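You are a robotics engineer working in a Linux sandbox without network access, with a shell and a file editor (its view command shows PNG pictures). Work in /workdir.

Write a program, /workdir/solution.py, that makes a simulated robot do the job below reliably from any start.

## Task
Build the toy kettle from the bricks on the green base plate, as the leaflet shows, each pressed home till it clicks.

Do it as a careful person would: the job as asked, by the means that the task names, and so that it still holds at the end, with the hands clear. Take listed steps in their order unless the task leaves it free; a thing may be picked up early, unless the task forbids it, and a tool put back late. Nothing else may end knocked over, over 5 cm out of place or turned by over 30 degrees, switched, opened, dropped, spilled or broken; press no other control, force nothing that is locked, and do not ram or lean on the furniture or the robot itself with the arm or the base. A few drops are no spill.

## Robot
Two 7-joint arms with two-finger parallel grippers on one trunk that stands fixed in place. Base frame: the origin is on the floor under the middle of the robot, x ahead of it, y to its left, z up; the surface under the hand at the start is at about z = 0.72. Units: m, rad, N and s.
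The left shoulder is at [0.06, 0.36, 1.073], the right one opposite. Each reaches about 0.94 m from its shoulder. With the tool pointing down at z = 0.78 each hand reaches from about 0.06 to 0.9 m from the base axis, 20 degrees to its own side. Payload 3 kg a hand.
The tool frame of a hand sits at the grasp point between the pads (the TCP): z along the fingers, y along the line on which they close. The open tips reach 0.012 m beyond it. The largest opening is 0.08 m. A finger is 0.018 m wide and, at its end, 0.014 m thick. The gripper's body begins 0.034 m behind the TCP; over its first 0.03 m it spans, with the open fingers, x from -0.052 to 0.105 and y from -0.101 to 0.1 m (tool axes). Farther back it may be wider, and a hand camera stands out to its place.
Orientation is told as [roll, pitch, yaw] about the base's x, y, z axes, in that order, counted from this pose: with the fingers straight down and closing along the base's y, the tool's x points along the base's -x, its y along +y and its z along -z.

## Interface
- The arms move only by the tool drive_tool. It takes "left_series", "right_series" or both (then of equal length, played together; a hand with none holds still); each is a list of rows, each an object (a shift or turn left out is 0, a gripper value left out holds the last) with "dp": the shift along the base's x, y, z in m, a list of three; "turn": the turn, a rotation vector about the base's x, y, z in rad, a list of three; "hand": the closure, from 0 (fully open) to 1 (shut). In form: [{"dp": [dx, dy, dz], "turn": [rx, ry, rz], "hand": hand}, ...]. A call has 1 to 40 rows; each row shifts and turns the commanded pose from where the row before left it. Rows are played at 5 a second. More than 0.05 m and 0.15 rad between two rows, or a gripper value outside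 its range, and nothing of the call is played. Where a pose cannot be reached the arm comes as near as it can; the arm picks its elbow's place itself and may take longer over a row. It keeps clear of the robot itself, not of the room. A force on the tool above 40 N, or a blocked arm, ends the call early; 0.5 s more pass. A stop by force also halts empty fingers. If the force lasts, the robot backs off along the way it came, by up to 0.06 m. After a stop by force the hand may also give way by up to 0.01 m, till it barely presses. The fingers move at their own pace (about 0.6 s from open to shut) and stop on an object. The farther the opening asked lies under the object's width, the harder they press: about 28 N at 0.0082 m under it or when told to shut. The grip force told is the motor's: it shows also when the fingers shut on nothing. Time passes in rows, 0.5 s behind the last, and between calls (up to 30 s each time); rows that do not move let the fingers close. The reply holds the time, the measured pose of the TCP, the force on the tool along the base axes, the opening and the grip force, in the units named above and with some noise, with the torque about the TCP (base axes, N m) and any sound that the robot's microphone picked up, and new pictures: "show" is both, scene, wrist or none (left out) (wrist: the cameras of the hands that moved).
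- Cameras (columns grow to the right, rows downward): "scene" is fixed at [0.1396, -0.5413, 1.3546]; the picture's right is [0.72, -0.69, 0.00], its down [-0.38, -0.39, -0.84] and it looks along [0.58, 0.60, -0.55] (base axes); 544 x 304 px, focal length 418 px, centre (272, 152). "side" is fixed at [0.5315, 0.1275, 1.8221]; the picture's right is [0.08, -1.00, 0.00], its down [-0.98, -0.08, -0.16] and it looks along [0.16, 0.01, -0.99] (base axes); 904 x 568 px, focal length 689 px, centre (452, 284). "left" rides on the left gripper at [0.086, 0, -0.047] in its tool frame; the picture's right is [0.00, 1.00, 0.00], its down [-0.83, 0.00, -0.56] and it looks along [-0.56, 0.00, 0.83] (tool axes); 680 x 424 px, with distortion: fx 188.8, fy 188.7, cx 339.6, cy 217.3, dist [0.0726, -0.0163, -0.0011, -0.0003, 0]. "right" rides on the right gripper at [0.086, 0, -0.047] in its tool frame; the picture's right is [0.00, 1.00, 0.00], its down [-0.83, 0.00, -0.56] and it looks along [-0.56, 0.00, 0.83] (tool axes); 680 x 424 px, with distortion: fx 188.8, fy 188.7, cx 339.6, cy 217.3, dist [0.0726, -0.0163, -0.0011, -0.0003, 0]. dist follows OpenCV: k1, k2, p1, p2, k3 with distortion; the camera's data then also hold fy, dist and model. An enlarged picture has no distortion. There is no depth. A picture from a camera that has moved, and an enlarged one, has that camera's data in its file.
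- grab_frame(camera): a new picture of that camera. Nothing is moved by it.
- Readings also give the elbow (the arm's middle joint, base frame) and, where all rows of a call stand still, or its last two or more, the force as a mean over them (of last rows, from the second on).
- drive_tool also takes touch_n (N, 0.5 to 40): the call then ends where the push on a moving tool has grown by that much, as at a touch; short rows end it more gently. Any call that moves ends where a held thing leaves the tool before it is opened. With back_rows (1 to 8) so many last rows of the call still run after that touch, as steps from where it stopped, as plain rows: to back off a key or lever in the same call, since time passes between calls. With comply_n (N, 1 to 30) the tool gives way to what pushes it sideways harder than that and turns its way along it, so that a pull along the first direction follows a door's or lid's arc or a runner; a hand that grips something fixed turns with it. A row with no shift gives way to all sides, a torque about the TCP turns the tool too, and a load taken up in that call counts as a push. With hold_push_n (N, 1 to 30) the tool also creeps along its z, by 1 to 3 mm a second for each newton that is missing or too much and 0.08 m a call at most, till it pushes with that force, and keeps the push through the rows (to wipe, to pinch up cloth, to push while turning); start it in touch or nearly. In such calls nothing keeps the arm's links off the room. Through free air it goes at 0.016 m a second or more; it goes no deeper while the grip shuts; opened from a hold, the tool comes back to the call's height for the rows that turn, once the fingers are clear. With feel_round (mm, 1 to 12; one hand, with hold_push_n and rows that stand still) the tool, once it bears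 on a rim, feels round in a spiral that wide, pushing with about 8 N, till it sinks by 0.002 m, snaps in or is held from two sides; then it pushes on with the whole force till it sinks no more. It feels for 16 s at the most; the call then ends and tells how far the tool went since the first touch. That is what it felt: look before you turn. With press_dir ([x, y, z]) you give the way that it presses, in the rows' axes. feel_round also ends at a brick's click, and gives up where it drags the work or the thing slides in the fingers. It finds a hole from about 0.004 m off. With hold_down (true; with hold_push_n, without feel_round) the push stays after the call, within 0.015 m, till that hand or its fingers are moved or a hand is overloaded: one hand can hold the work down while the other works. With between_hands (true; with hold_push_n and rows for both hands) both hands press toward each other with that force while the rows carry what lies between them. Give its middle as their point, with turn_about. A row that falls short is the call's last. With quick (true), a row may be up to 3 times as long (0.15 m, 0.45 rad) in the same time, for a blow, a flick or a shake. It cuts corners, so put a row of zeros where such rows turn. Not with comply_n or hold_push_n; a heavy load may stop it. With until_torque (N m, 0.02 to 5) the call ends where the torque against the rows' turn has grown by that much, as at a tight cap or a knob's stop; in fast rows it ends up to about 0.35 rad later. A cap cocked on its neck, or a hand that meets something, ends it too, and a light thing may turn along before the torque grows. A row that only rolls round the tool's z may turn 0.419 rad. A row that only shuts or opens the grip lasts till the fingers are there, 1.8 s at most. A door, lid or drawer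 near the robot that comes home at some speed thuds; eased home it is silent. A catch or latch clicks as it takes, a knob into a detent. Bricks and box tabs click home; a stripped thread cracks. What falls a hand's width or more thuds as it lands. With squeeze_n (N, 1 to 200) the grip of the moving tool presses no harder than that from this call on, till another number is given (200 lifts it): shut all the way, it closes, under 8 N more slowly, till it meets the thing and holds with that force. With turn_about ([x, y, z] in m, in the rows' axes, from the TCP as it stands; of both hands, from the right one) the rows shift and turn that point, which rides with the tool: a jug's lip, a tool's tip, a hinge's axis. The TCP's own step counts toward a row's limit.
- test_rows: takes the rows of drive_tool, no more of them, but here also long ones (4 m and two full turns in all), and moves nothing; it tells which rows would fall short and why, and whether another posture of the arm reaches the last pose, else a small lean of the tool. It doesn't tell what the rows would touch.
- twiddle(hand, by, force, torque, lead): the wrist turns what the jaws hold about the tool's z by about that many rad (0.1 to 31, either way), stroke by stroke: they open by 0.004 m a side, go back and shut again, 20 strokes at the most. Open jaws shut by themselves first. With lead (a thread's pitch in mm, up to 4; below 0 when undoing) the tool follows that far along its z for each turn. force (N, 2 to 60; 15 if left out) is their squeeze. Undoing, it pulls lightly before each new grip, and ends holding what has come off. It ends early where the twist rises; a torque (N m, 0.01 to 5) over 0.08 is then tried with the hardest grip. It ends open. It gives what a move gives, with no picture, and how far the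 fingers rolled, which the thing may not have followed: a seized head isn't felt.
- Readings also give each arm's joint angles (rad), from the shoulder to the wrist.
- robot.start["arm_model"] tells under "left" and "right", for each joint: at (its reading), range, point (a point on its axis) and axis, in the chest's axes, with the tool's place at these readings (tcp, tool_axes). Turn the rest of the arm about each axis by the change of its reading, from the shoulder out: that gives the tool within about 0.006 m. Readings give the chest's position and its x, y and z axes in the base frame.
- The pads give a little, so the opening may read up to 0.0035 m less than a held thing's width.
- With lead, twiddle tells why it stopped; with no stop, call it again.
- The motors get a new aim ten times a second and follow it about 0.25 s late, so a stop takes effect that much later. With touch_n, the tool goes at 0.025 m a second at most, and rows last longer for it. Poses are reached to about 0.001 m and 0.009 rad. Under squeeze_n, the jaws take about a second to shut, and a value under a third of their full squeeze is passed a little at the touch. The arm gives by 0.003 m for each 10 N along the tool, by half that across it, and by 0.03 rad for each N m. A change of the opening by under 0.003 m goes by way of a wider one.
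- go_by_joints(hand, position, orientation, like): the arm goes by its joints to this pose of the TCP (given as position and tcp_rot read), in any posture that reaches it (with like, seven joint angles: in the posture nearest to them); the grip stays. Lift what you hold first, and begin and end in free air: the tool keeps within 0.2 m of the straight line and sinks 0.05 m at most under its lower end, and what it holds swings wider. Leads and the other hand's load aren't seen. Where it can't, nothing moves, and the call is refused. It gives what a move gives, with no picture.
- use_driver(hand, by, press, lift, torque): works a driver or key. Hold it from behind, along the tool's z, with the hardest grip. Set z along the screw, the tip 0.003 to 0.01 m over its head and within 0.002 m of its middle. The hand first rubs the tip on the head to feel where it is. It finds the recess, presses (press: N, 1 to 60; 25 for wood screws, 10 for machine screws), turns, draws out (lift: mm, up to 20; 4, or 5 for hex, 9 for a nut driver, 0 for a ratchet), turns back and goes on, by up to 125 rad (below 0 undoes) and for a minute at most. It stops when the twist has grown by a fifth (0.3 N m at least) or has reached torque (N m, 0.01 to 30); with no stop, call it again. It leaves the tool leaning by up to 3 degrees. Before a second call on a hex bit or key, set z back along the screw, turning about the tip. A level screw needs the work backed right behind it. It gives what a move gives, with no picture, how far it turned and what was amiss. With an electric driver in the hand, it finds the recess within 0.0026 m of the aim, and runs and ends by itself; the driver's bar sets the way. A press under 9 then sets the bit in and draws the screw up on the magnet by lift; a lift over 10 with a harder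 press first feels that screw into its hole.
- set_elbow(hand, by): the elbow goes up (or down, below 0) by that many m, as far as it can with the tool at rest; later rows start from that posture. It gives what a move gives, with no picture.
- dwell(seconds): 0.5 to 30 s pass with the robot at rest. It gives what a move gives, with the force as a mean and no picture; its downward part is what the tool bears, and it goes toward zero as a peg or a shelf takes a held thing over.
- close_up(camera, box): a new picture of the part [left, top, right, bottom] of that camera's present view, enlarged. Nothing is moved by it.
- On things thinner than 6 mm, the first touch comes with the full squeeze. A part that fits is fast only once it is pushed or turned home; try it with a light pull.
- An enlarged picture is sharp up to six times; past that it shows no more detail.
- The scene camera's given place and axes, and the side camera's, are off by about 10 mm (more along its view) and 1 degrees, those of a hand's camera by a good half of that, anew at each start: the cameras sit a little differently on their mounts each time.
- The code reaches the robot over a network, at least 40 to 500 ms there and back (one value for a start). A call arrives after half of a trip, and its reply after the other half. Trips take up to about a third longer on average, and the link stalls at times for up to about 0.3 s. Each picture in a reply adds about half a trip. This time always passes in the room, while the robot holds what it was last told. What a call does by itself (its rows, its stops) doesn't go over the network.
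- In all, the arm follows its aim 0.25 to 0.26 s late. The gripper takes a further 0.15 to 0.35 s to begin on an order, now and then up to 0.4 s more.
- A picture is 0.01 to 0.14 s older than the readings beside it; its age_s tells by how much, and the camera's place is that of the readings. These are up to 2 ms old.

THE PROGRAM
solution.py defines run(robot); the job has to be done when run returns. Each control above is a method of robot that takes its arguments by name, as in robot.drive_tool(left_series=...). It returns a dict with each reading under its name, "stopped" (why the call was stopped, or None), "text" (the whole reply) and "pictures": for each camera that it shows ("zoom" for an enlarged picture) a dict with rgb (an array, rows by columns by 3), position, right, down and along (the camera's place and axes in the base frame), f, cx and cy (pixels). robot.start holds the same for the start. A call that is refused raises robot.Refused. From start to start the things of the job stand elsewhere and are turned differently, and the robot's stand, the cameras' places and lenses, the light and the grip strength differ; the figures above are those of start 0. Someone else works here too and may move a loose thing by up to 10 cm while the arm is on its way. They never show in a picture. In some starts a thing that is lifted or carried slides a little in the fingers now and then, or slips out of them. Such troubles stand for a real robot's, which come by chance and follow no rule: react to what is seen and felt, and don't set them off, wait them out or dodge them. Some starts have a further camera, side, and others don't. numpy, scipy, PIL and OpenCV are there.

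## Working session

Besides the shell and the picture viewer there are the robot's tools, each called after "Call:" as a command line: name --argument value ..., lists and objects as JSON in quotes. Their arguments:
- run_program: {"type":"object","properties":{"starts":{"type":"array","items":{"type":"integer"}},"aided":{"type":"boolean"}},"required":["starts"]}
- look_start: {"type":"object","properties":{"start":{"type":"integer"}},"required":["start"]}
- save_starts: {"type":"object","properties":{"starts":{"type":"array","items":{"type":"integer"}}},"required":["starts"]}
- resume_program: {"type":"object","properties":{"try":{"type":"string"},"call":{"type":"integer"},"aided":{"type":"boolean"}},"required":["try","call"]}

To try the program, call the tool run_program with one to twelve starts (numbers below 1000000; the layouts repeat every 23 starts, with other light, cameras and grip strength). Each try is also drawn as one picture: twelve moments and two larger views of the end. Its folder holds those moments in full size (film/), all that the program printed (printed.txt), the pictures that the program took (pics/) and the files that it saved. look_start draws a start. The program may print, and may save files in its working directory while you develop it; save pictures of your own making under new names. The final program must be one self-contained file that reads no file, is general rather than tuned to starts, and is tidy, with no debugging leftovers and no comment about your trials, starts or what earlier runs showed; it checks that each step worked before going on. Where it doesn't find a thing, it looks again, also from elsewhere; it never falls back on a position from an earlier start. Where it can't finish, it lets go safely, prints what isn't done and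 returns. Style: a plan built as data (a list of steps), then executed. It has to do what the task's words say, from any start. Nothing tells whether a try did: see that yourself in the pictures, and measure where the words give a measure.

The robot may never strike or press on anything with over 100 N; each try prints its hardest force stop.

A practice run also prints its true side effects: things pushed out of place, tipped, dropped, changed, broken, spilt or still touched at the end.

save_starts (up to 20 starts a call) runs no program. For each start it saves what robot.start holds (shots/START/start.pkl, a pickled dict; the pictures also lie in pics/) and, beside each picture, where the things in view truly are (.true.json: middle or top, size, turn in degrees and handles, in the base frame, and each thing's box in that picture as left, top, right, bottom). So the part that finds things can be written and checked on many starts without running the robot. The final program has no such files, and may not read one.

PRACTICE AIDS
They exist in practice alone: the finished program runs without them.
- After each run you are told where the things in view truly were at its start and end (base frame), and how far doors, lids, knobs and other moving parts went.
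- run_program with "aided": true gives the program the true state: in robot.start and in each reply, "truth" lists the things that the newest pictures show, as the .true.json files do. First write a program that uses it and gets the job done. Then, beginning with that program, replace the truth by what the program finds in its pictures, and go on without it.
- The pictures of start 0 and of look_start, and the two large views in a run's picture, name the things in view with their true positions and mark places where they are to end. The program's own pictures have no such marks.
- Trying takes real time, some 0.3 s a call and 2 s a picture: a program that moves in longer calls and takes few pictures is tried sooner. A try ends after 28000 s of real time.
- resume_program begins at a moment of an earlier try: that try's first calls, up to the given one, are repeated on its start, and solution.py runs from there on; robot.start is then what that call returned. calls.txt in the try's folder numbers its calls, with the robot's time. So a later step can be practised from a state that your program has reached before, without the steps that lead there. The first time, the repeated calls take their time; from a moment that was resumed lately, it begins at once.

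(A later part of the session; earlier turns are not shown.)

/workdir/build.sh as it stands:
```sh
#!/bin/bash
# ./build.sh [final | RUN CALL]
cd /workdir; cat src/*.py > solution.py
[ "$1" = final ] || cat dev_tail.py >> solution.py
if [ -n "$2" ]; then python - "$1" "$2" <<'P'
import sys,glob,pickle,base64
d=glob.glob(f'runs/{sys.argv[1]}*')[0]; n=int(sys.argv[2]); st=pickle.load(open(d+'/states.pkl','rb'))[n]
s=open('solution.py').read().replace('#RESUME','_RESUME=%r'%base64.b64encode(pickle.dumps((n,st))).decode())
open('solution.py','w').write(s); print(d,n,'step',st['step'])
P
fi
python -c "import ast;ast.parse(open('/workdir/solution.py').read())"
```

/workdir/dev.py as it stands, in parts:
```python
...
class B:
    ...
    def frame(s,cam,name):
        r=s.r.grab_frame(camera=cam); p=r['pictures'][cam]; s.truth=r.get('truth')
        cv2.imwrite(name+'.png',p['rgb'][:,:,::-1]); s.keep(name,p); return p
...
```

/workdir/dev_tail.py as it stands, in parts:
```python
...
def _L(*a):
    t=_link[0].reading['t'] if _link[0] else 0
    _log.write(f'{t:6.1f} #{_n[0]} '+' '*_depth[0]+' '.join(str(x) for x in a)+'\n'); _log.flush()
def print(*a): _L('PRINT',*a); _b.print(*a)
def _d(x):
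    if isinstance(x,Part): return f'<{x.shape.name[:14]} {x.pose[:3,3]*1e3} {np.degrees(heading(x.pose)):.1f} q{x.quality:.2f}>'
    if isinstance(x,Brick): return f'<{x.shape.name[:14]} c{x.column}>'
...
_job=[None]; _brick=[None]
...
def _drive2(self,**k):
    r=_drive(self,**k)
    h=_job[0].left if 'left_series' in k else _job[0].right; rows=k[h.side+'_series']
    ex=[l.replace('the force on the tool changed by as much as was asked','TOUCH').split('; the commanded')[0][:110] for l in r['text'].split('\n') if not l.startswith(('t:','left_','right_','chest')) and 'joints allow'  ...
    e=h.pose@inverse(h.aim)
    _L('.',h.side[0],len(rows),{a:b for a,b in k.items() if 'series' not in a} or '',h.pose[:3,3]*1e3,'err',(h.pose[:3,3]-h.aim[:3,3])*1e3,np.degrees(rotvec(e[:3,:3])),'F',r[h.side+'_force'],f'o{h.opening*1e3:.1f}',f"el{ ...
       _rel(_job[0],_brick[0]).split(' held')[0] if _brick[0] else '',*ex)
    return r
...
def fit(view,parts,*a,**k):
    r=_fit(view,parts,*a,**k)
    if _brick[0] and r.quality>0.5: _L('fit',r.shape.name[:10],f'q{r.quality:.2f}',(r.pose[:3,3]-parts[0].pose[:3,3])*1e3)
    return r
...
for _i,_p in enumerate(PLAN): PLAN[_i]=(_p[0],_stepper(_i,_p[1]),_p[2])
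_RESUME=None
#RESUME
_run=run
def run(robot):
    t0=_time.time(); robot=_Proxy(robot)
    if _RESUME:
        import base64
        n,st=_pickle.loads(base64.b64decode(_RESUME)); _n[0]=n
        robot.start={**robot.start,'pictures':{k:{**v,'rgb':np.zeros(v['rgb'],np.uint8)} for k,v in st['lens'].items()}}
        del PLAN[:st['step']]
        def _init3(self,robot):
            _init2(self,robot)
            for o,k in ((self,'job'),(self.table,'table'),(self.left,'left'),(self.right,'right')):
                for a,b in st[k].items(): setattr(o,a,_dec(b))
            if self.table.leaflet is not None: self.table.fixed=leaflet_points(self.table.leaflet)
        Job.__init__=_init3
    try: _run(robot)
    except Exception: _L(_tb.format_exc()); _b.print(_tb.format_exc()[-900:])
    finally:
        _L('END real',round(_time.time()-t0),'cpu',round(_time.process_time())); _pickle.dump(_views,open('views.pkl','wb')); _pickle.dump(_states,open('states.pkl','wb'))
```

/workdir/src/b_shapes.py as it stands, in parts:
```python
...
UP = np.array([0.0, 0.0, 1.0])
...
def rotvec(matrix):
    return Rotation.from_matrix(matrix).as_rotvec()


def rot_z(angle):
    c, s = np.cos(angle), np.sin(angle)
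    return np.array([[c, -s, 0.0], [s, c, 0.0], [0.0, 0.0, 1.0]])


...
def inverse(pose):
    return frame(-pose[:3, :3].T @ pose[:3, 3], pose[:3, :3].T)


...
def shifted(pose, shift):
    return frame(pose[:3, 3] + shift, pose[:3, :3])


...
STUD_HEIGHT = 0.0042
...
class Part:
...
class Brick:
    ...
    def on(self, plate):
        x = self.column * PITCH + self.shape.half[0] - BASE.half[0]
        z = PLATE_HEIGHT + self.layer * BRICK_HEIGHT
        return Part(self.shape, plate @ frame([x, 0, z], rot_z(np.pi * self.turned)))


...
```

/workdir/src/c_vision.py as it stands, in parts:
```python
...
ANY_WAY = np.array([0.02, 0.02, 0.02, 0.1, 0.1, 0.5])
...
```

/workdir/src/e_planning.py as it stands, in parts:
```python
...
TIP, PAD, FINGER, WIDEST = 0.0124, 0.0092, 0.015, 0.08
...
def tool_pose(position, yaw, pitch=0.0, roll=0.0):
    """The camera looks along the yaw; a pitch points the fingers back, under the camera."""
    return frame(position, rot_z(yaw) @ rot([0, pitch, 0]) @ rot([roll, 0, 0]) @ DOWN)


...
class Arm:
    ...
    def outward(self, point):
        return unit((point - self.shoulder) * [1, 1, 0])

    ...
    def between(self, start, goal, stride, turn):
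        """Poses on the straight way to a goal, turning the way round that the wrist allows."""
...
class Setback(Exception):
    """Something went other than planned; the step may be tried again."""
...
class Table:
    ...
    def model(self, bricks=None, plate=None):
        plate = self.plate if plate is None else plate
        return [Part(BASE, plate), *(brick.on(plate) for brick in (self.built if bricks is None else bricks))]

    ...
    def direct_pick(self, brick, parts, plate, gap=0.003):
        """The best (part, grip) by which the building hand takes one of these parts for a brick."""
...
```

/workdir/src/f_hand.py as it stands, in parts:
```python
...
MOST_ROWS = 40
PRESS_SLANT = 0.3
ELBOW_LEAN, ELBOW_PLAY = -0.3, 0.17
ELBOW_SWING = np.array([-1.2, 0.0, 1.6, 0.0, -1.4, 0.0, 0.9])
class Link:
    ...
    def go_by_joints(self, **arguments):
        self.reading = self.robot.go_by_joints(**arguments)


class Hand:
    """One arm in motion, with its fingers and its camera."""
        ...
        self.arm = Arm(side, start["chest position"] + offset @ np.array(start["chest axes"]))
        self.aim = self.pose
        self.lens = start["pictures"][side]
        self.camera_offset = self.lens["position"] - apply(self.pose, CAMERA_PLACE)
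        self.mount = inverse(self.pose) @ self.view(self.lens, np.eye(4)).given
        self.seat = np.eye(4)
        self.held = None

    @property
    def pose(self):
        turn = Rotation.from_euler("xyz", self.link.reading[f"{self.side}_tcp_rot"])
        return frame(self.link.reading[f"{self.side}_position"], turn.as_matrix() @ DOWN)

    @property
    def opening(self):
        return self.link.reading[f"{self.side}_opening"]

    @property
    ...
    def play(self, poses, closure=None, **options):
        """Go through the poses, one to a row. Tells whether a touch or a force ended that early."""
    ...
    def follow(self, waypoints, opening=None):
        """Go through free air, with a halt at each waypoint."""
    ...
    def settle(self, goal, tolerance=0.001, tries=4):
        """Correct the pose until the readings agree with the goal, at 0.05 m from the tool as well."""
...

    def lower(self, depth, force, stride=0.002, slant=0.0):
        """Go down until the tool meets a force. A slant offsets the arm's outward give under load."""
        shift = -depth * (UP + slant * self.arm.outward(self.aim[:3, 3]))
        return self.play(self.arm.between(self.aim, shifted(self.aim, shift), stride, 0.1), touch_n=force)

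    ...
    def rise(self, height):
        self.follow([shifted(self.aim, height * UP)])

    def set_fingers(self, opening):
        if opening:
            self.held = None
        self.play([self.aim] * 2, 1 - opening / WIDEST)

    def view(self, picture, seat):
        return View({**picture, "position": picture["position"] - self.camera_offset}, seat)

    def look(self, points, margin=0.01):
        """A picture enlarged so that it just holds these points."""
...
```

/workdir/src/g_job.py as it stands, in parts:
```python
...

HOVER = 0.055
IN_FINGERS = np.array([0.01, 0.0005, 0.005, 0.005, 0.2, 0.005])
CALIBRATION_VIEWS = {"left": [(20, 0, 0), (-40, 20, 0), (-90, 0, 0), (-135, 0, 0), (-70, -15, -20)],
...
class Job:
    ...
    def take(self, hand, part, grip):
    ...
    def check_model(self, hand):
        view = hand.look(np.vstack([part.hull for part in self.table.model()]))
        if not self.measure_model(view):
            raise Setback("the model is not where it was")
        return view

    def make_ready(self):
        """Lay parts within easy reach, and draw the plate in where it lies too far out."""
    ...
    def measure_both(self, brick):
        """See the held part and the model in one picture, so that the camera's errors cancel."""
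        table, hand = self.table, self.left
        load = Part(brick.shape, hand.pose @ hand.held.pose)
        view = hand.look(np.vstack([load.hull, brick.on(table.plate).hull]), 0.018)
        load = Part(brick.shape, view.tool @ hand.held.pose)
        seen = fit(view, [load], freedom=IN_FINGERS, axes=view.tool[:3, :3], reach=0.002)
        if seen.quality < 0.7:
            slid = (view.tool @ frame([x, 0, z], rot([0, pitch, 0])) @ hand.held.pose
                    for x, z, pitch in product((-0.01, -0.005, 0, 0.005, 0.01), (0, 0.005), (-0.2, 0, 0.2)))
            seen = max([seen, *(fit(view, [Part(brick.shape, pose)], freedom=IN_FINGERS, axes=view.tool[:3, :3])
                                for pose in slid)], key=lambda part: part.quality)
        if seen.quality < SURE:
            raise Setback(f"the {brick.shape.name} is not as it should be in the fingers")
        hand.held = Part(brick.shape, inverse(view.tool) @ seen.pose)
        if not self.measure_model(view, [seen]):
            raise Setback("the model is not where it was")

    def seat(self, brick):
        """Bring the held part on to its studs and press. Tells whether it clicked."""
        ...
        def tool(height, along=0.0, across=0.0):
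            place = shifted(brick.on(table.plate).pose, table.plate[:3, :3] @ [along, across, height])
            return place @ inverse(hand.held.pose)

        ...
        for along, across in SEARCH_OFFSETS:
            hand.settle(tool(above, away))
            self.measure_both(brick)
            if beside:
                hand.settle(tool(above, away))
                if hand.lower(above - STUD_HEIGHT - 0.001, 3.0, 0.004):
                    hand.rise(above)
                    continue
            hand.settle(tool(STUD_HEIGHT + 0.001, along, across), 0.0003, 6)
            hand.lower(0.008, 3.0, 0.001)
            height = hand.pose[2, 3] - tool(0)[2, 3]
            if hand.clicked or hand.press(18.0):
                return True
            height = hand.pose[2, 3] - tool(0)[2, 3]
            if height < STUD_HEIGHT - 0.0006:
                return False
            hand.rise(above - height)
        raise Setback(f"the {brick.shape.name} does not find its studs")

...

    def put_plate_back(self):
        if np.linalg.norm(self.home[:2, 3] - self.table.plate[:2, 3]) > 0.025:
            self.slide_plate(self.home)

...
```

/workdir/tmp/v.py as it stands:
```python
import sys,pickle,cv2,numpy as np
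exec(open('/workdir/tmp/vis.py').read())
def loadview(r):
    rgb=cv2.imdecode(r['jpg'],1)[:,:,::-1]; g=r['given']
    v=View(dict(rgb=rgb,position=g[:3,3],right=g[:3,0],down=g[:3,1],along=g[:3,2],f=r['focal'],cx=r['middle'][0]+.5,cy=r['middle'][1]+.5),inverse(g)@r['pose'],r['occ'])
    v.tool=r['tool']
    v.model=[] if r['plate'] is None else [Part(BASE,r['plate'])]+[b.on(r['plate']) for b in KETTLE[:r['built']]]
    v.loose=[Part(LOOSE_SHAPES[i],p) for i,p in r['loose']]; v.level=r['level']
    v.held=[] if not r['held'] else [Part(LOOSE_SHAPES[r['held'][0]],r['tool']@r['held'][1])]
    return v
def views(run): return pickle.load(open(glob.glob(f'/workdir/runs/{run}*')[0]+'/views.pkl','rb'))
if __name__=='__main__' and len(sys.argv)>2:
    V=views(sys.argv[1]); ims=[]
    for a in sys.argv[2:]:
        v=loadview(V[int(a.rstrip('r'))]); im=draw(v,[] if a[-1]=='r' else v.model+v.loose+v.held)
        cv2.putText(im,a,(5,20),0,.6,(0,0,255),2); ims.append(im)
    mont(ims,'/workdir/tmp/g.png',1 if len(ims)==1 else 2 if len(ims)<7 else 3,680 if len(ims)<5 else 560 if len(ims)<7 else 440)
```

```bash
cd /workdir && grep -rh "heard" runs/0*/log.txt runs/0*/printed.txt | cut -c1-400 | head -12; grep -rh "stopped in" runs/010*/log.txt | cut -c1-420 | head -8
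```

```text
step 62.3 [0.7483 0.0788 0.745 ] [-0.002, 0.007, -1.22] [-7.4, 2.9, 32.3] [0.04, 0.18, -0.05] ['heard: click']
start 37.4 [0.7472 0.0839 0.7495] [0.0, 0.002, -1.22] [-0.2, 0.3, 0.4] [0.02, 0.05, 0.04] ['stopped in row 6 (left hand): the force on the tool changed by as much']
```

```bash
cd /workdir && python - <<'E'
p='dev_tail.py'; s=open(p).read()
s=s.replace("    e=h.pose@inverse(h.aim)\n","    if k.get('touch_n',0)>30: _L(repr(r['text']),list(r.keys()))\n    e=h.pose@inverse(h.aim)\n")
open(p,'w').write(s)
E
sed -i 's/for _ in range(2):\n            try/XX/' src/g_job.py; ./build.sh 018 148
```

```text
runs/018_start0 148 step 3
```

Call:
resume_program --try "018_start0" --call 148

```text
start 0: the program ran to its end; ended at 482 s after 137 calls; force stops 0; side effects: none; picture: runs/019_start0/film.png
truly, at the start (base frame, m): green base plate middle [0.742, 0.093, 0.725], turned -98.0 degrees; red two-by-six brick middle [0.798, -0.287, 0.732], turned -96.0 degrees; red two-by-eight brick middle [0.769, 0.264, 0.732], turned -79.0 degrees; white two-by-two brick middle [0.856, -0.145, 0.732], turned 112.0 degrees; red two-by-two sloped brick middle [0.778, 0.471, 0.732], turned -94.0 degrees; red two-by-two sloped brick middle [0.855, 0.261, 0.732], turned 124.0 degrees; red two-by-two sloped brick middle [0.848, 0.336, 0.732], turned -83.0 degrees; yellow two-by-two building plate middle [0.792, -0.166, 0.725], turned -67.0 degrees; blue one-by-two brick middle [0.633, 0.334, 0.732], turned 84.0 degrees; blue one-by-two brick middle [0.614, 0.421, 0.732], turned 73.0 degrees; blue two-by-four arch brick middle [0.763, -0.081, 0.732], turned -54.0 degrees; yellow two-by-two building plate middle [0.679, 0.292, 0.725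], turned 86.0 degrees
truly, at the end (base frame, m): green base plate middle [0.743, 0.093, 0.725], turned -99.0 degrees; red two-by-six brick middle [0.746, 0.109, 0.741], turned -99.0 degrees; red two-by-eight brick middle [0.769, 0.264, 0.732], turned -79.0 degrees; white two-by-two brick middle [0.628, -0.075, 0.732], turned 112.0 degrees; red two-by-two sloped brick middle [0.778, 0.471, 0.732], turned -94.0 degrees; red two-by-two sloped brick middle [0.796, 0.39, 0.732], turned 135.0 degrees; red two-by-two sloped brick middle [0.724, 0.376, 0.732], turned -90.0 degrees; yellow two-by-two building plate middle [0.652, -0.135, 0.725], turned -68.0 degrees; blue one-by-two brick middle [0.633, 0.334, 0.732], turned 84.0 degrees; blue one-by-two brick middle [0.614, 0.421, 0.732], turned 73.0 degrees; blue two-by-four arch brick middle [0.704, -0.074, 0.732], turned -68.0 degrees; yellow two-by-two building plate middle [0.679, 0.292, 0.725], turned 86.0 degrees; toy kettle leaflet middle [1.057, 0.054, 0.853], turned -99.0 degrees
Setback while trying to set the red two-by-six brick at column 2: the model is not where it was
Setback while trying to set the red two-by-six brick at column 2: some loose parts are nowhere to be seen
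Not done: set the red two-by-six brick at column 2; set the red two-by-eight brick at column 2; set the white two-by-two brick at column 4; set the red sloped brick at column 2; set the red sloped brick at column 6; set the yellow two-by-two plate at column 4; set the red sloped brick at column 8; set the blue one-by-two brick at column 3; set the blue one-by-two brick at column 6; set the yellow two-by-two plate at column 9; set the blue arch brick at column 3; slide the model back to where the plate lay; take the hands away
```

```bash
cd /workdir && head -n 36 runs/019_start0/log.txt | cut -c1-260; tail -1 runs/019_start0/log.txt; python tmp/v.py 019 0 1 2 3
```

```text
 280.1 #148 SNAP 148 step 3
 280.1 #148 build <red two-by-six c1>
 280.1 #148  SNAP 148 step 3
 280.1 #148  take left <red two-by-six [629.17  76.1  719.93] 91.7 q0.90> <grip c0.0 [ 0.   0.  19.4] sw[ 0. -0.  0.] y180 o42>
 284.6 #149   . r 17  [ 659.3 -391.7  940.8] err [-0.7  -1.7   0.78] [ 0.    0.11 -0.11] F [-0.4, 1.2, 0.8] o41.8 el-0.32/0.20 
 288.4 #150   . l 15  [627.5  78.  793. ] err [-1.67  1.9  -1.33] [-0.05 -0.4  -0.36] F [0.0, 1.1, -0.1] o41.1 el0.20/0.04 
 288.4 #150   inspect left .. 0.0350
 288.4 #151    look left v0 f368
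 288.4 #151    -> [<red two-by-six [628.73  75.83 719.97] 91.7 q0.86>] 
 290.8 #152   . l 3  [628.7  75.6 767.3] err [-0.03 -0.23  0.48] [-0.13  0.4   0.13] F [-1.0, 0.0, 0.7] o41.1 el0.20/0.05 
 293.0 #153   . l 7 {'touch_n': 5.0} [629.8  75.5 740.1] err [ 1.07 -0.33  0.68] [-0.13  0.4   0.13] F [0.0, -0.2, -0.6] o41.1 el0.19/0.05 
 294.3 #154   . l 2  [628.3  75.4 738.8] err [-0.43 -0.43 -0.62] [0.29 0.01 0.13] F [-0.3, 0.3, 0.2] o41.1 el0.19/0.06 
 295.5 #155   . l 2  [628.9  76.3 740. ] err [0.17 0.47 0.58] [-0.11 -0.29 -0.33] F [0.3, -0.9, -0.2] o41.1 el0.19/0.06 
 297.2 #156   . l 2  [628.9  76.4 739.9] err [0.17 0.57 0.48] [-0.11 -0.29 -0.33] F [0.4, 0.1, -0.7] o30.9 el0.19/0.06 
 297.2 #156  seat <red two-by-six c1>
 300.5 #157   . l 12  [743.7 109.2 766.6] err [-0.78 -0.27  0.1 ] [-0.2  -0.2  -0.03] F [0.3, -0.2, 0.7] o30.9 el0.22/0.01 rel [ 0.44 -0.65 20.3 ] rot [ 0.23 -0.17 -0.03]
 301.8 #158   . l 2  [745.  110.2 756.9] err [0.52 0.73 0.4 ] [-0.2  -0.2  -0.03] F [-0.3, -0.2, -0.1] o30.9 el0.22/0.01 rel [-0.74  0.49 10.6 ] rot [ 0.23 -0.17 -0.03]
 301.8 #158   measure_both <red two-by-six c1>
 301.8 #159    look left v1 f338
 301.8 #159    fit red two-by q0.90 [-0.11  0.96  0.25]
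 301.8 #159    measure_model  [<red two-by-six [744.87 110.12 737.3 ] -98.1 q0.90>]
 301.8 #159     fit green base q0.89 [0.12 0.16 0.17]
 301.8 #159     -> True [742.21  93.24 720.02] -98.2
 301.8 #159    ->  rel [-1.49  0.16 10.85] rot [0.11 0.02 0.11] held [ 0.37 -0.25 19.63] [ 0.12  0.19 -0.2 ]
 303.7 #160   . l 2  [744.7 108.4 751. ] err [ 0.04 -0.35 -0.25] [-0.   -0.11  0.11] F [0.2, -0.3, -0.8] o30.9 el0.22/0.00 rel [0.33 0.12 4.95] rot [0.11 0.02 0.11]
 304.9 #161   . l 2  [744.8 108.4 750.8] err [ 0.14 -0.35 -0.45] [ 0.34  0.24 -0.35] F [-0.5, -0.5, -0.5] o30.9 el0.22/0.00 rel [0.22 0.09 4.76] rot [-0.29  0.3  -0.35]
 306.1 #162   . l 2  [744.1 109.1 752.1] err [-0.56  0.35  0.85] [-0.   -0.11  0.16] F [0.4, -1.1, 0.0] o30.9 el0.22/0.00 rel [-0.27 -0.57  6.05] rot [0.11 0.02 0.16]
 307.4 #163   . l 2  [744.7 108.3 750.8] err [ 0.04 -0.45 -0.45] [-0.   -0.11  0.16] F [-0.5, 0.4, 0.3] o30.9 el0.22/-0.00 rel [0.43 0.14 4.75] rot [0.11 0.02 0.16]
 308.7 #164   . l 2  [744.7 108.3 750.9] err [ 0.04 -0.45 -0.35] [-0.   -0.11  0.16] F [0.0, 0.6, -0.8] o30.9 el0.22/-0.00 rel [0.43 0.14 4.85] rot [0.11 0.02 0.16]
 309.9 #165   . l 2  [745.5 109.3 752. ] err [0.84 0.55 0.75] [-0.35  0.29 -0.36] F [0.2, -0.9, -0.5] o30.9 el0.23/0.02 rel [-0.54  0.67  5.95] rot [-0.23 -0.38 -0.36]
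 311.7 #166   . l 8 {'touch_n': 3.0} [745.2 109.7 749.9] err [0.54 0.95 6.65] [-0.29  0.28 -0.36] F [-0.4, -0.2, 0.4] o30.9 el0.22/0.02 rel [-0.91  0.32  3.85] rot [-0.23 -0.33 -0.36] stopped in row 4 (left hand): TOUCH
 314.5 #167   . l 15 {'touch_n': 18.0} [745.  109.2 749.8] err [ 5.68 -2.65 20.76] [ 0.23 -0.03  0.  ] F [-0.8, 0.9, 0.6] o30.9 el0.22/0.00 rel [-0.47  0.19  3.75] rot [-0.23 -0.1  -0.35] stopped in row 10 (left hand): TOUCH
 316.0 #168   . l 3  [744.4 109.2 755.4] err [-0.6   0.   -0.85] [-0.03 -0.23  0.  ] F [0.6, 0.0, 0.3] o30.9 el0.22/0.01 rel [-0.38 -0.32  9.35] rot [-0.   -0.1  -0.35]
 316.0 #168   measure_both <red two-by-six c1>
 316.0 #169    look left v2 f335
 316.0 #169    fit red two-by q0.91 [-0.05 -0.2  -0.06]
 473.1 #285 END real 289 cpu 63
```

View /workdir/tmp/g.png

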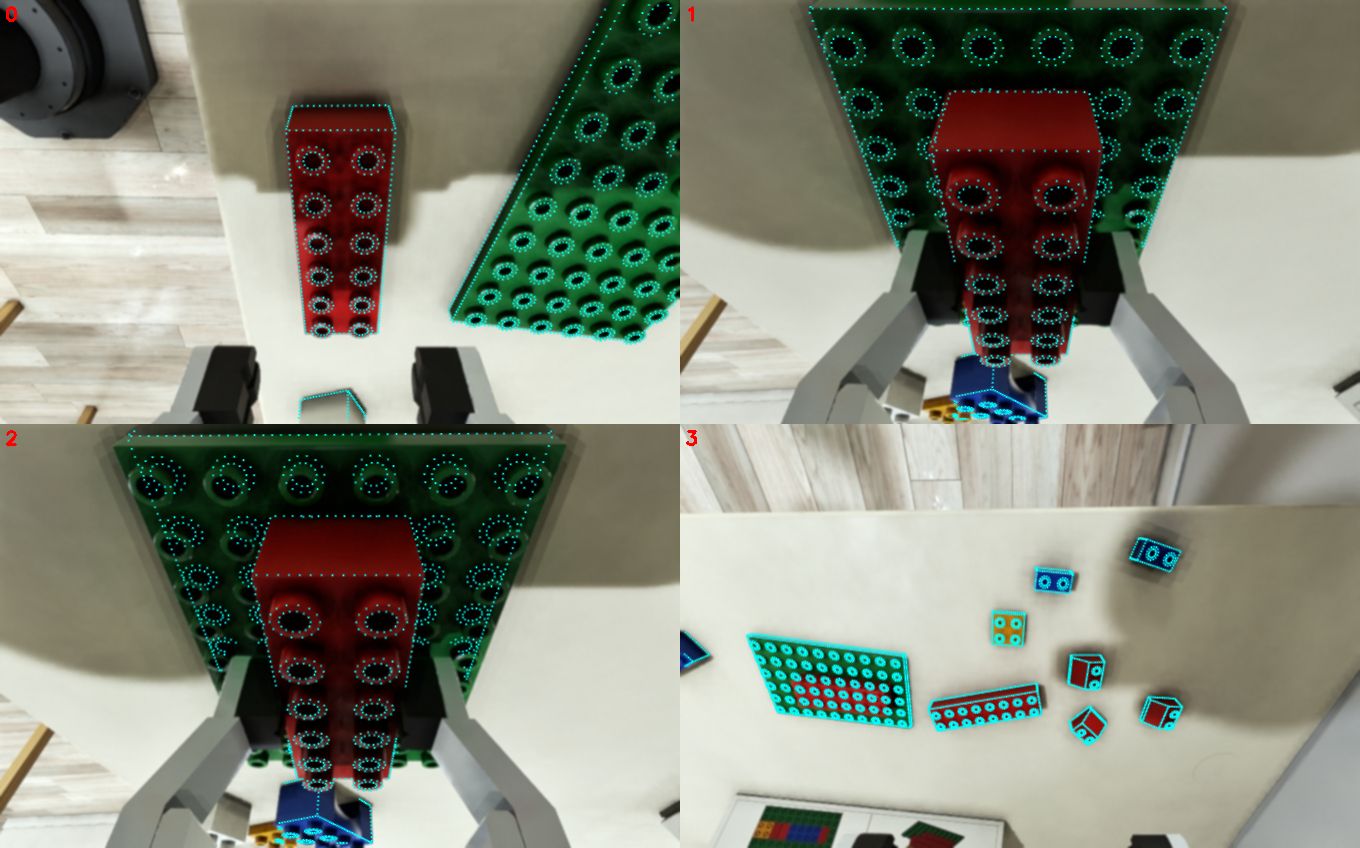

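```bash
cd /workdir
python - <<'E'
p='src/f_hand.py'; s=open(p).read()
a=s.index('    def lower(self'); b=s.index('    @property\n    def elbow_error')
s=s[:a]+'''    def lower(self, depth, force, stride=0.002):
        """Go down until the tool meets a force."""
        return self.play(self.arm.between(self.aim, shifted(self.aim, -depth * UP), stride, 0.1), touch_n=force)

    def press(self, force, gap=0.0):
        """Close a gap, press with a force and ease off again. Tells whether it clicked and how low the tool got."""
        way = -UP - PRESS_SLANT * self.arm.outward(self.aim[:3, 3])
        start, load, clicked = shifted(self.aim, -gap * UP), 0.0, False
        deep, rows = start, self.arm.between(self.aim, start, 0.001, 0.1)
        for _ in range(5):
            goal = shifted(deep, way * (force - load) / STIFFNESS)
            stopped = self.play(rows + self.arm.between(deep, goal, 0.002, 0.1) + [goal] * 2)
            deep, rows, load = goal, [], self.link.reading[f"{self.side}_force"][2]
            clicked |= self.clicked
            if stopped or clicked or load > force - 2:
                break
        touching = self.pose
        if not stopped:
            eased = frame([*(deep[:3, 3] - way * load / STIFFNESS)[:2], touching[2, 3]], start[:3, :3])
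            self.play(self.arm.between(deep, eased, 0.004, 0.1))
        return clicked, touching[2, 3]

'''+s[b:]
s=s.replace("PRESS_SLANT = 0.3\n","STIFFNESS = 1900.0\nPRESS_SLANT = 0.3      # the arm gives outward under a load, so a press aims inward by this slope\n")
open(p,'w').write(s)

p='src/g_job.py'; s=open(p).read()
s=s.replace('''        seen = fit(view, [load], freedom=IN_FINGERS, axes=view.tool[:3, :3], reach=0.002)
        if seen.quality < 0.7:''','''        seen = fit(view, [load], freedom=FIRM_IN_FINGERS, axes=view.tool[:3, :3], reach=0.002)
        free = fit(view, [seen], freedom=IN_FINGERS, axes=view.tool[:3, :3], reach=0.002)
        if free.quality > seen.quality + 0.06:
            seen = free
        if seen.quality < 0.7:''')
s=s.replace("IN_FINGERS = np","FIRM_IN_FINGERS = np.array([0.01, 0.0005, 0.0001, 0.005, 0.005, 0.005])\nIN_FINGERS = np",1)
a=s.index('            hand.settle(tool(STUD_HEIGHT + 0.001, along'); b=s.index('    def put_plate_back')
s=s[:a]+'''            hand.settle(tool(STUD_HEIGHT + 0.001, along, across), 0.0005)
            clicked, low = hand.press(20.0, 0.001)
            height = low - tool(0)[2, 3]
            print("seat", brick.shape.name, clicked, round(height * 1e3, 2))
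            if clicked or height < STUD_HEIGHT - 0.0007:
                return clicked
            hand.rise(above - height)
        raise Setback(f"the {brick.shape.name} does not find its studs")

    def press_home(self, brick):
        """Press a part that sits on its studs home with the closed fingertips."""
        table, hand = self.table, self.left
        top = brick.on(table.plate).pose @ tool_pose([brick.grip, 0, brick.shape.box[1, 2] + TIP], 0)
        top = frame(top[:3, 3], hand.aim[:3, :3])
        hand.follow([shifted(top, 0.012 * UP)], 0.0)
        hand.settle(shifted(top, 0.005 * UP))
        clicked, low = hand.press(37.0, 0.002)
        print("home", brick.shape.name, clicked, round((low - top[2, 3]) * 1e3, 2))
        hand.rise(HOVER)
        return clicked or low - top[2, 3] < 0.0014

    def build(self, brick):
        table, hand = self.table, self.left
        self.make_ready()
        pick = table.direct_pick(brick, table.loose, table.plate)
        if not pick:
            raise Setback(f"the {brick.shape.name} cannot be reached")
        self.take(hand, *pick)
        clicked = self.seat(brick)
        hand.set_fingers(pick[1].opening)
        hand.rise(HOVER)
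        table.built.append(brick)
        self.check_model(hand)
        if not clicked:
            clicked = self.press_home(brick)
            self.check_model(hand)
        if not clicked:
            raise Setback(f"the {brick.shape.name} did not click")

'''+s[b:]
s=s.replace("for _ in range(2):\n            try","for _ in range(TRIES):\n            try").replace("HOVER = 0.055\n","TRIES = 2\nHOVER = 0.055\n")
open(p,'w').write(s)
p='dev_tail.py'; s=open(p).read()
s=s.replace("    if k.get('touch_n',0)>30: _L(repr(r['text']),list(r.keys()))\n","")
s=s.replace("l.replace('the force on the tool changed by as much as was asked','TOUCH').split('; the commanded')[0][:110]","l.replace('the force on the tool changed by as much as was asked','TOUCH').replace('; the commanded pose is now the measured one','')[:150]").replace(" and 'stops so far' not in l"," and not (l.startswith('stops so far') and len(l)<18)")
s=s.replace("def print(*a): _L('PRINT',*a); _b.print(*a)","def print(*a):\n    _L('PRINT',*a)\n    if a[0][0].isupper(): _b.print(' '.join(map(str,a))[:150])")
s=s.replace("    if _RESUME:\n","    if _RESUME:\n        globals()['TRIES']=1\n")
open(p,'w').write(s)
E
./build.sh 018 148
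```

```text
runs/018_start0 148 step 3
```

Call:
resume_program --try "018_start0" --call 148

```text
start 0: the program ran to its end; ended at 363 s after 48 calls; force stops 0; side effects: none; picture: runs/020_start0/film.png
truly, at the start (base frame, m): green base plate middle [0.742, 0.093, 0.725], turned -98.0 degrees; red two-by-six brick middle [0.798, -0.287, 0.732], turned -96.0 degrees; red two-by-eight brick middle [0.769, 0.264, 0.732], turned -79.0 degrees; white two-by-two brick middle [0.856, -0.145, 0.732], turned 112.0 degrees; red two-by-two sloped brick middle [0.778, 0.471, 0.732], turned -94.0 degrees; red two-by-two sloped brick middle [0.855, 0.261, 0.732], turned 124.0 degrees; red two-by-two sloped brick middle [0.848, 0.336, 0.732], turned -83.0 degrees; yellow two-by-two building plate middle [0.792, -0.166, 0.725], turned -67.0 degrees; blue one-by-two brick middle [0.633, 0.334, 0.732], turned 84.0 degrees; blue one-by-two brick middle [0.614, 0.421, 0.732], turned 73.0 degrees; blue two-by-four arch brick middle [0.763, -0.081, 0.732], turned -54.0 degrees; yellow two-by-two building plate middle [0.679, 0.292, 0.725], turned 86.0 degrees
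truly, at the end (base frame, m): green base plate middle [0.74, 0.095, 0.725], turned -98.0 degrees; red two-by-six brick middle [0.743, 0.111, 0.738], turned -98.0 degrees; red two-by-eight brick middle [0.74, 0.095, 0.761], turned -98.0 degrees; white two-by-two brick middle [0.628, -0.075, 0.732], turned 112.0 degrees; red two-by-two sloped brick middle [0.778, 0.471, 0.732], turned -94.0 degrees; red two-by-two sloped brick middle [0.796, 0.39, 0.732], turned 135.0 degrees; red two-by-two sloped brick middle [0.724, 0.376, 0.732], turned -90.0 degrees; yellow two-by-two building plate middle [0.652, -0.135, 0.725], turned -68.0 degrees; blue one-by-two brick middle [0.633, 0.334, 0.732], turned 84.0 degrees; blue one-by-two brick middle [0.614, 0.421, 0.732], turned 73.0 degrees; blue two-by-four arch brick middle [0.704, -0.074, 0.732], turned -68.0 degrees; yellow two-by-two building plate middle [0.679, 0.292, 0.725], turned 86.0 degrees; toy kettle leaflet middle [1.057, 0.054, 0.853], turned -99.0 degrees
Setback while trying to set the red two-by-eight brick at column 2: the model is not where it was
Not done: set the red two-by-eight brick at column 2; set the white two-by-two brick at column 4; set the red sloped brick at column 2; set the red sl
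```

```bash
cd /workdir && cat > L <<'E'
#!/bin/bash
# ./L RUN [from-call] [to-call]: compact log
awk -v a=${2:-0} -v b=${3:-99999} '{n=substr($2,2)+0} n>=a && n<=b' runs/$1*/log.txt | sed -E 's/ +/ /g; s/\[ /[/g; s/ \]/]/g; s/^ ?[0-9.]+ //; s/ el[-0-9.]+\/[-0-9.]+//' | cut -c1-${W:-220}
E
chmod +x L; ./L 020 156 | grep -v "SNAP\|look"
```

```text
#156 . l 2 [744.3 108.4 756.7] err [-0.07 -0.32 -0.] [0.03 0.17 -0.21] F [-0.5, -0.3, 0.1] o30.9 rel [0.32 -0.08 10.2] rot [-0.17 0. -0.21]
#156 measure_both <red two-by-six c1>
#157 fit red two-by q0.87 [-0.25 -0.28 0.08]
#157 fit red two-by q0.91 [0.14 0.74 0.41]
#157 measure_model [<red two-by-six [744.28 108.34 736.94] -98.4 q0.87>]
#157 fit green base q0.85 [0.29 0.46 0.09]
#157 -> True [742.38 93.54 720.02] -98.2
#157 -> rel [1.13 -0.49 10.28] rot [-0.2 -0.26 -0.3] held [-0.12 -0.2 20.] [0.03 -0.26 0.]
#158 . l 2 [745.5 109.9 751.5] err [0.64 0.53 -0.12] [0.13 -0.1 -0.3] F [0.0, 1.0, -0.1] o30.9 rel [-0.66 0.59 5.08] rot [0.08 0.14 -0.3]
#159 . l 2 [744.7 109.1 751.6] err [-0.16 -0.27 -0.02] [0.13 -0.1 0.21] F [-0.3, -0.2, 0.3] o30.9 rel [0.24 -0.09 5.18] rot [0.08 0.14 0.21]
#160 . l 9 [744.1 109.4 749.6] err [2.21 -1.06 9.5] [-0.05 -0.54 0.15] F [-0.1, -0.7, 12.8] o30.9 rel [0.07 -0.56 3.17] rot [0.54 0.03 0.15]
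#161 . l 4 [744. 109.4 749.4] err [3.18 -1.45 13.09] [-0.03 -0.77 0.21] F [-1.0, 0.3, 19.8] o30.9 rel [0.06 -0.58 2.97] rot [0.77 0.09 0.21]
#162 . l 4 [743.2 110.2 749.6] err [-0.56 0.43 0.2] [0.06 -0.15 0.21] F [0.5, 0.7, -0.2] o30.9 rel [-0.61 -1.71 3.18] rot [0.14 0.08 0.21]
#162 PRINT seat red two-by-six brick False 2.98
#162 -> False 
#163 . l 2 [743.2 110.1 749.7] err [-0.56 0.33 0.3] [0.06 -0.15 0.21] F [-0.9, 0.0, 0.2] o42.0 
#164 . l 4 [743.2 109.6 804.7] err [-0.56 -0.17 0.3] [0.06 -0.15 0.21] F [0.4, 0.5, 0.1] o42.0 
#165 measure_model 
#165 -> True [740.91 94.42 720.02] -98.0
#165 press_home <red two-by-six c1>
#166 . l 3 [742.4 110.3 774.] err [-0.73 0.04 -0.22] [0.13 -0.1 0.21] F [0.6, 0.0, -0.8] o0.2 
#167 . l 2 [742.7 110.2 768.2] err [-0.43 -0.06 0.98] [0.13 -0.1 0.21] F [0.0, 0.9, -0.3] o0.2 
#168 . l 2 [743.2 110.6 767.] err [0.07 0.34 -0.22] [-0.23 0.24 -0.3] F [-0.3, 0.0, -0.1] o0.2 
#169 . l 15 [743.4 110.5 764.8] err [5.76 -1.77 19.05] [-0.62 -0.86 -0.3] F [-0.3, -1.1, 30.1] o0.2 
#170 . l 4 [743.4 110.4 762.1] err [6.78 -2.24 19.99] [-0.5 -0.82 -0.3] F [0.1, -0.8, 32.6] o0.2 heard: click
#171 . l 6 [742.2 111.2 762.5] err [0.75 0.32 0.4] [-0.25 0.07 -0.3] F [-1.5, 0.4, 2.3] o0.2 
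#171 PRINT home red two-by-six brick True -0.12
#172 . l 4 [742.6 111.1 816.4] err [1.15 0.22 -0.7] [-0.25 0.07 -0.3] F [0.4, -0.3, 0.6] o0.2 
#172 -> True 
#173 measure_model 
#173 -> True [739.58 95.53 720.02] -97.9
#173 build <red two-by-eig c1>
#173 take left <red two-by-eig [769.35 263.78 720.] 100.8 q0.80> <grip c0.0 [16. -0. 15.4] sw[0. -0. 0.] y180 o42>
#174 . l 7 [767.3 280.5 788.4] err [0.94 1. -2.] [-0.15 -0.14 -0.46] F [-0.3, -0.1, -0.5] o41.3 
#174 inspect left .. 0.0350
#175 -> [<red two-by-eig [769.3 263.5 720.05] 100.8 q0.84> <yellow two-by- [678.43 291.64 720.02] 86.4 q0.86>] 
#176 . l 3 [765.9 279. 763.8] err [-0.41 -0.22 0.98] [-0.17 -0.03 0.5] F [-0.3, 0.4, -0.1] o41.3 
#177 . l 2 [766.1 279. 763.1] err [-0.21 -0.22 0.28] [-0.17 -0.03 0.04] F [0.7, 0.8, -0.1] o41.3 
#178 . l 7 {'touch_n': 5.0} [767.3 278.6 736.2] err [0.99 -0.62 0.78] [-0.17 -0.03 0.04] F [1.1, -0.3, -0.1] o41.3 
#179 . l 2 [765.7 278.5 734.9] err [-0.61 -0.72 -0.52] [0.12 0.31 -0.47] F [0.7, -0.4, -0.3] o41.3 
#180 . l 2 [766.8 280.2 735.4] err [0.49 0.98 -0.02] [0.08 0.19 0.21] F [0.3, 0.1, 0.4] o41.3 
#181 . l 2 [765.6 280.1 735.3] err [-0.71 0.88 -0.12] [0.05 -0.28 0.21] F [0.5, -0.5, 0.1] o31.1 
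#181 seat <red two-by-eig c1>
#182 . l 18 [741.3 112.9 780.9] err [-0.63 0.53 -0.2] [0.04 -0.53 0.26] F [-0.1, -0.1, -0.7] o31.1 rel [-0.47 -0.49 19.96] rot [0.52 0.12 0.26]
#183 . l 2 [742.3 113.3 770.4] err [0.37 0.93 -0.7] [0.03 0.23 0.26] F [-0.5, 1.0, 0.0] o31.1 rel [-0.97 0.25 9.5] rot [-0.23 -0. 0.26]
#184 . l 2 [741.5 112.4 771.4] err [-0.43 0.03 0.3] [0.02 0.17 -0.26] F [0.9, 0.2, 0.4] o31.1 rel [0.03 -0.56 10.5] rot [-0.17 0. -0.26]
#184 measure_both <red two-by-eig c1>
#185 fit red two-by q0.66 [-0.42 -1.9 0.08]
#185 fit red two-by q0.86 [0.28 2.65 0.96]
#185 measure_model [<red two-by-eig [738.93 96.27 757.15] -98.2 q0.86>]
#185 fit green base q0.81 [0.31 -0.03 0.09]
#185 -> True [739.89 95.5 720.02] -97.9
#185 -> rel [-0.68 -1.1 11.54] rot [-0.3 0.09 -0.29] held [-16.27 -0.24 14.24] [0.13 0.09 0.03]
#186 . l 2 [742.8 111.4 765.4] err [0.45 -0.22 0.36] [-0.21 -0.13 -0.29] F [0.5, 0.0, -0.4] o31.1 rel [0.2 0.44 5.62] rot [0.16 -0.19 -0.29]
#187 . l 2 [742.1 110.6 764.5] err [-0.25 -1.02 -0.54] [0.12 0.23 0.22] F [0.1, -0.4, 0.3] o31.1 rel [1.02 -0.1 4.64] rot [-0.24 0.09 0.22]
#188 . l 2 [741.9 112.1 765.4] err [-0.45 0.48 0.36] [-0.21 -0.13 0.22] F [-0.7, 0.0, -0.8] o31.1 rel [-0.37 -0.4 5.62] rot [0.16 -0.19 0.22]
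#189 . l 2 [742.8 111.4 765.2] err [0.45 -0.22 0.16] [0.12 0.23 -0.29] F [-0.6, -0.7, -0.2] o31.1 rel [0.13 0.34 5.34] rot [-0.24 0.09 -0.29]
#190 . l 9 [742.8 112.2 764.3] err [3.42 -0.5 10.79] [0.04 -0.4 -0.29] F [0.5, 0.4, 16.9] o31.1 rel [-0.66 0.38 4.43] rot [0.39 0.09 -0.29]
#191 . l 3 [742.8 112.2 764.3] err [3.88 -0.66 12.42] [0.04 -0.4 -0.29] F [-1.0, 2.1, 21.1] o31.1 rel [-0.66 0.38 4.43] rot [0.39 0.09 -0.29]
#192 . l 4 [741.9 112.2 763.5] err [-0.15 0.48 -0.8] [0.21 -0.02 -0.29] F [-0.2, 0.6, 0.7] o31.1 rel [-0.57 -0.61 3.6] rot [-0.01 0.21 -0.29]
#192 PRINT seat red two-by-eight brick False 4.46
#193 . l 3 [742.7 111.6 769.8] err [0.65 -0.12 -0.24] [0.11 0.11 -0.29] F [0.3, 0.0, -1.1] o31.1 rel [-0.06 0.24 9.94] rot [-0.13 0.09 -0.29]
#193 measure_both <red two-by-eig c1>
#194 fit red two-by q0.87 [-0.04 0.05 0.01]
#194 fit red two-by q0.88 [-0.01 0.06 0.03]
#194 measure_model [<red two-by-eig [740.22 95.54 755.56] -98.2 q0.87>]
#194 -> False [739.89 95.5 720.02] -97.9
#194 PRINT Setback while trying to set the red two-by-eight brick at column 2: the model is not where it was
#194 recover
#195 . l 2 [742.7 111.6 769.9] err [0.35 -0.02 -0.14] [0.11 0.11 -0.29] F [-0.2, -0.4, -0.5] o41.2 
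#196 . l 4 [742.6 111.2 825.] err [0.25 -0.42 -0.04] [0.11 0.11 -0.29] F [-0.6, -0.6, 0.5] o41.2 
#196 PRINT Not done: set the red two-by-eight brick at column 2; set the white two-by-two brick at column 4; set the red sloped brick at column 2; set the red sloped brick at column 6; set the yellow two-by-two plate at 
#196 END real 70 cpu 3
```

```bash
cd /workdir && python tmp/v.py 020 5 6 && cat > tmp/t7.py <<'E'
import sys; a=sys.argv[1:]; sys.argv=sys.argv[:1]
exec(open('/workdir/tmp/v.py').read())
V=views(a[0])
def rep(n,p,q):
    d=inverse(p.pose)@q.pose; print('   ',n,f'q{q.quality:.2f}',d[:3,3]*1e3,np.degrees(rotvec(d[:3,:3])))
for i in a[1:] or range(len(V)):
    v=loadview(V[int(i)])
    if not v.held: continue
    print(i,'f',round(v.focal),'cam in tool',(inverse(v.tool)@v.pose)[:3,3]*1e3)
    h=fit(v,v.held,freedom=ANY_WAY); h=fit(v,[h],freedom=ANY_WAY); rep('held',v.held[0],h)
    m=fit(v,v.model,[h],freedom=ANY_WAY); rep('model',v.model[0],m)
E
python tmp/t7.py 020;python tmp/t7.py 019; python tmp/t7.py 018
```

```text
1 f 334 cam in tool [ 90.5    1.43 -44.27]
    held q0.92 [-0.45 -0.23  0.48] [-0.15 -0.14 -0.11]
    model q0.83 [-0.53  0.2   0.19] [-0.04 -0.04  0.07]
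5 f 310 cam in tool [ 90.5    1.43 -44.27]
    held q0.86 [-0.7  -0.32  1.03] [-0.37  0.09 -0.03]
    model q0.80 [-0.13  0.3   0.14] [-0.03  0.13 -0.01]
6 f 308 cam in tool [ 90.5    1.43 -44.27]
    held q0.88 [-0.1  -0.1   0.03] [-0.27  0.02 -0.  ]
    model q0.23 [-0.57  0.66  0.96] [ 0.16  0.76 -0.15]
1 f 338 cam in tool [ 90.5    1.43 -44.27]
    held q0.92 [-0.88 -0.34  0.24] [-0.44  0.16  0.26]
    model q0.83 [-0.24  0.08  0.34] [-0.05 -0.05  0.04]
2 f 335 cam in tool [ 90.5    1.43 -44.27]
    held q0.92 [ 0.24 -0.08 -0.08] [-0.32 -0.07  0.1 ]
    model q0.23 [1.11 0.75 0.38] [ 0.71 -2.12  0.18]
35 f 510 cam in tool [ 89.74   0.15 -49.15]
    held q0.92 [ 0.51 -0.4   0.42] [-0.1  -0.94  0.53]
    model q0.88 [-1.89 -0.45 -0.97] [ 0.1  -0.05 -0.09]
38 f 768 cam in tool [ 89.74   0.15 -49.15]
    held q0.96 [ 1.07 -0.45  0.27] [ 0.06 -1.26  0.34]
    model q0.00 [0. 0. 0.] [0. 0. 0.]
45 f 628 cam in tool [ 90.5    1.43 -44.27]
    held q0.66 [-0.39  0.38  1.02] [ 0.42  2.78 -0.15]
    model q0.00 [0. 0. 0.] [0. 0. 0.]
48 f 765 cam in tool [ 90.5    1.43 -44.27]
    held q0.00 [0. 0. 0.] [0. 0. 0.]
    model q0.00 [0. 0. 0.] [0. 0. 0.]
51 f 656 cam in tool [ 89.74   0.15 -49.15]
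    held q0.80 [ 0.5  -0.17  0.74] [ 0.36 -1.5   1.06]
    model q0.96 [-4.89  3.27 -0.42] [2.13 0.04 0.12]
54 f 461 cam in tool [ 89.74   0.15 -49.15]
    held q0.35 [ 9.87  4.1  -3.63] [2.49 1.31 4.19]
    model q0.93 [-1.16  0.42  0.05] [-0.04  0.01  0.05]
57 f 334 cam in tool [ 90.5    1.43 -44.27]
    held q0.92 [-0.11 -0.2   0.33] [ 0.07  0.49 -0.01]
    model q0.83 [-0.27 -0.14  0.25] [-0.05 -0.09  0.05]
```

View /workdir/tmp/g.png

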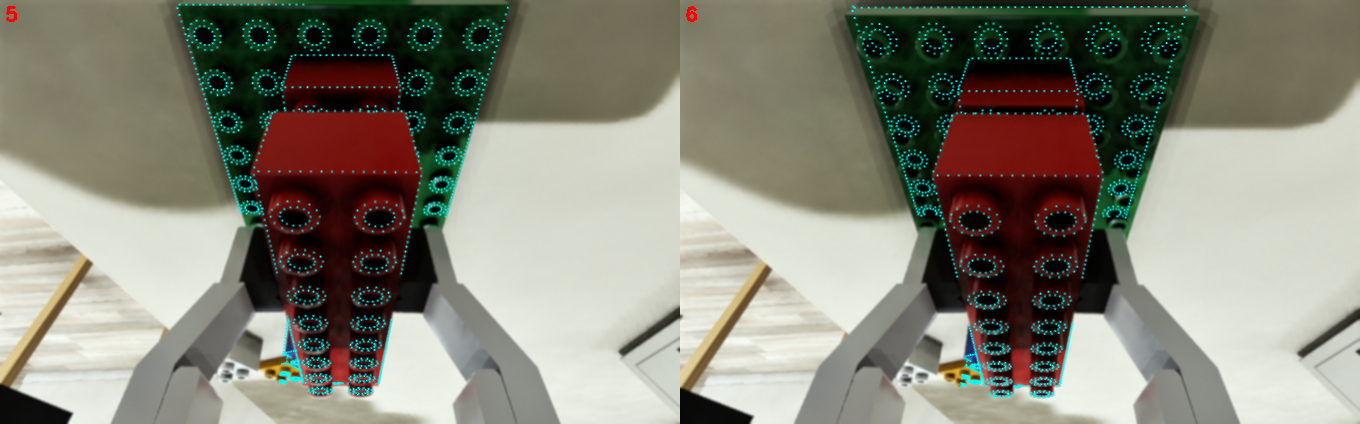

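```bash
cd /workdir
python - <<'E'
p='src/f_hand.py'; s=open(p).read()
a=s.index('    def press(self'); b=s.index('    @property\n    def elbow_error')
s=s[:a]+'''    def press(self, force, gap, wiggle=0.0):
        """Close a gap, press with a force and ease off again. Tells whether it clicked and how low the tool got.

        With a wiggle, the tool first circles that far round under a light load, so that the studs find their holes.
        """
        way = (-UP - PRESS_SLANT * self.arm.outward(self.aim[:3, 3])) / STIFFNESS
        start, load, clicked = shifted(self.aim, -gap * UP), LIGHT_LOAD, False
        deep = shifted(start, load * way)
        rows = self.arm.between(self.aim, start, 0.001, 0.1) + self.arm.between(start, deep, 0.0015, 0.1)
        if wiggle:
            radii = wiggle * np.r_[np.linspace(0.3, 1, 14), np.ones(6), 0.5]
            rows += [shifted(deep, rot_z(0.8 * row) @ [radius, 0, 0]) for row, radius in enumerate(radii)]
        for _ in range(5):
            goal = shifted(deep, (force - load) * way)
            stopped = self.play(rows + self.arm.between(deep, goal, 0.002, 0.1) + [goal] * 2)
            deep, rows, load = goal, [], self.link.reading[f"{self.side}_force"][2]
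            clicked |= self.clicked
            if stopped or clicked or load > force - 2:
                break
        lowest_pose = self.pose
        if not stopped:
            self.play(self.arm.between(deep, frame(lowest_pose[:3, 3], start[:3, :3]), 0.004, 0.1))
        return clicked, lowest_pose[2, 3]

'''+s[b:]
s=s.replace("STIFFNESS = 1900.0\n","STIFFNESS = 1800.0\nLIGHT_LOAD = 8.0\n")
open(p,'w').write(s)

p='src/g_job.py'; s=open(p).read()
s=s.replace('''        seen = fit(view, [load], freedom=FIRM_IN_FINGERS, axes=view.tool[:3, :3], reach=0.002)
        free = fit(view, [seen], freedom=IN_FINGERS, axes=view.tool[:3, :3], reach=0.002)
        if free.quality > seen.quality + 0.06:
            seen = free
''','''        seen = fit(view, [load], freedom=IN_FINGERS, axes=view.tool[:3, :3], reach=0.002)
''')
s=s.replace("FIRM_IN_FINGERS = np.array([0.01, 0.0005, 0.0001, 0.005, 0.005, 0.005])\n","")
s=s.replace('''        hand.held = Part(brick.shape, inverse(view.tool) @ seen.pose)
''','''        risen = seen.pose[2, 3] - load.pose[2, 3]
        hand.held = Part(brick.shape, inverse(view.tool) @ shifted(seen.pose, -risen * UP * (abs(risen) < 0.0015)))
''')
s=s.replace("clicked, low = hand.press(20.0, 0.001)","clicked, low = hand.press(20.0, 0.001, WIGGLE)")
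s=s.replace("hand.settle(tool(STUD_HEIGHT + 0.001, along, across), 0.0005)","hand.settle(tool(STUD_HEIGHT + 0.001, along, across), 0.0007, 3)")
s=s.replace("HOVER = 0.055\n","HOVER = 0.055\nWIGGLE = 0.0025\n")
s=s.replace("height < STUD_HEIGHT - 0.0007","height < STUD_HEIGHT - 0.0006")
open(p,'w').write(s)
p='dev_tail.py'; s=open(p).read()
s=s.replace("_RESUME=None\n","""_press=Hand.press
def _press2(self,force,gap,wiggle=0.0):
    if wiggle and _OFF:
        a=len(_job[0].table.built)*2.4; d=_OFF*np.array([np.cos(a),np.sin(a),0]); _L('OFFSET',d*1e3); self.settle(shifted(self.aim,d),0.0007,2)
    r=_press(self,force,gap,wiggle)
    if wiggle and _ENG:
        load=Part(self.held.shape,self.pose@self.held.pose); self.look(load.hull,0.022); _L('ENGAGED VIEW',len(_views)-1)
    return r
Hand.press=_press2
_OFF=0.0015; _ENG=True
_RESUME=None
""")
open(p,'w').write(s)
E
./build.sh 018 148
```

```text
runs/018_start0 148 step 3
```

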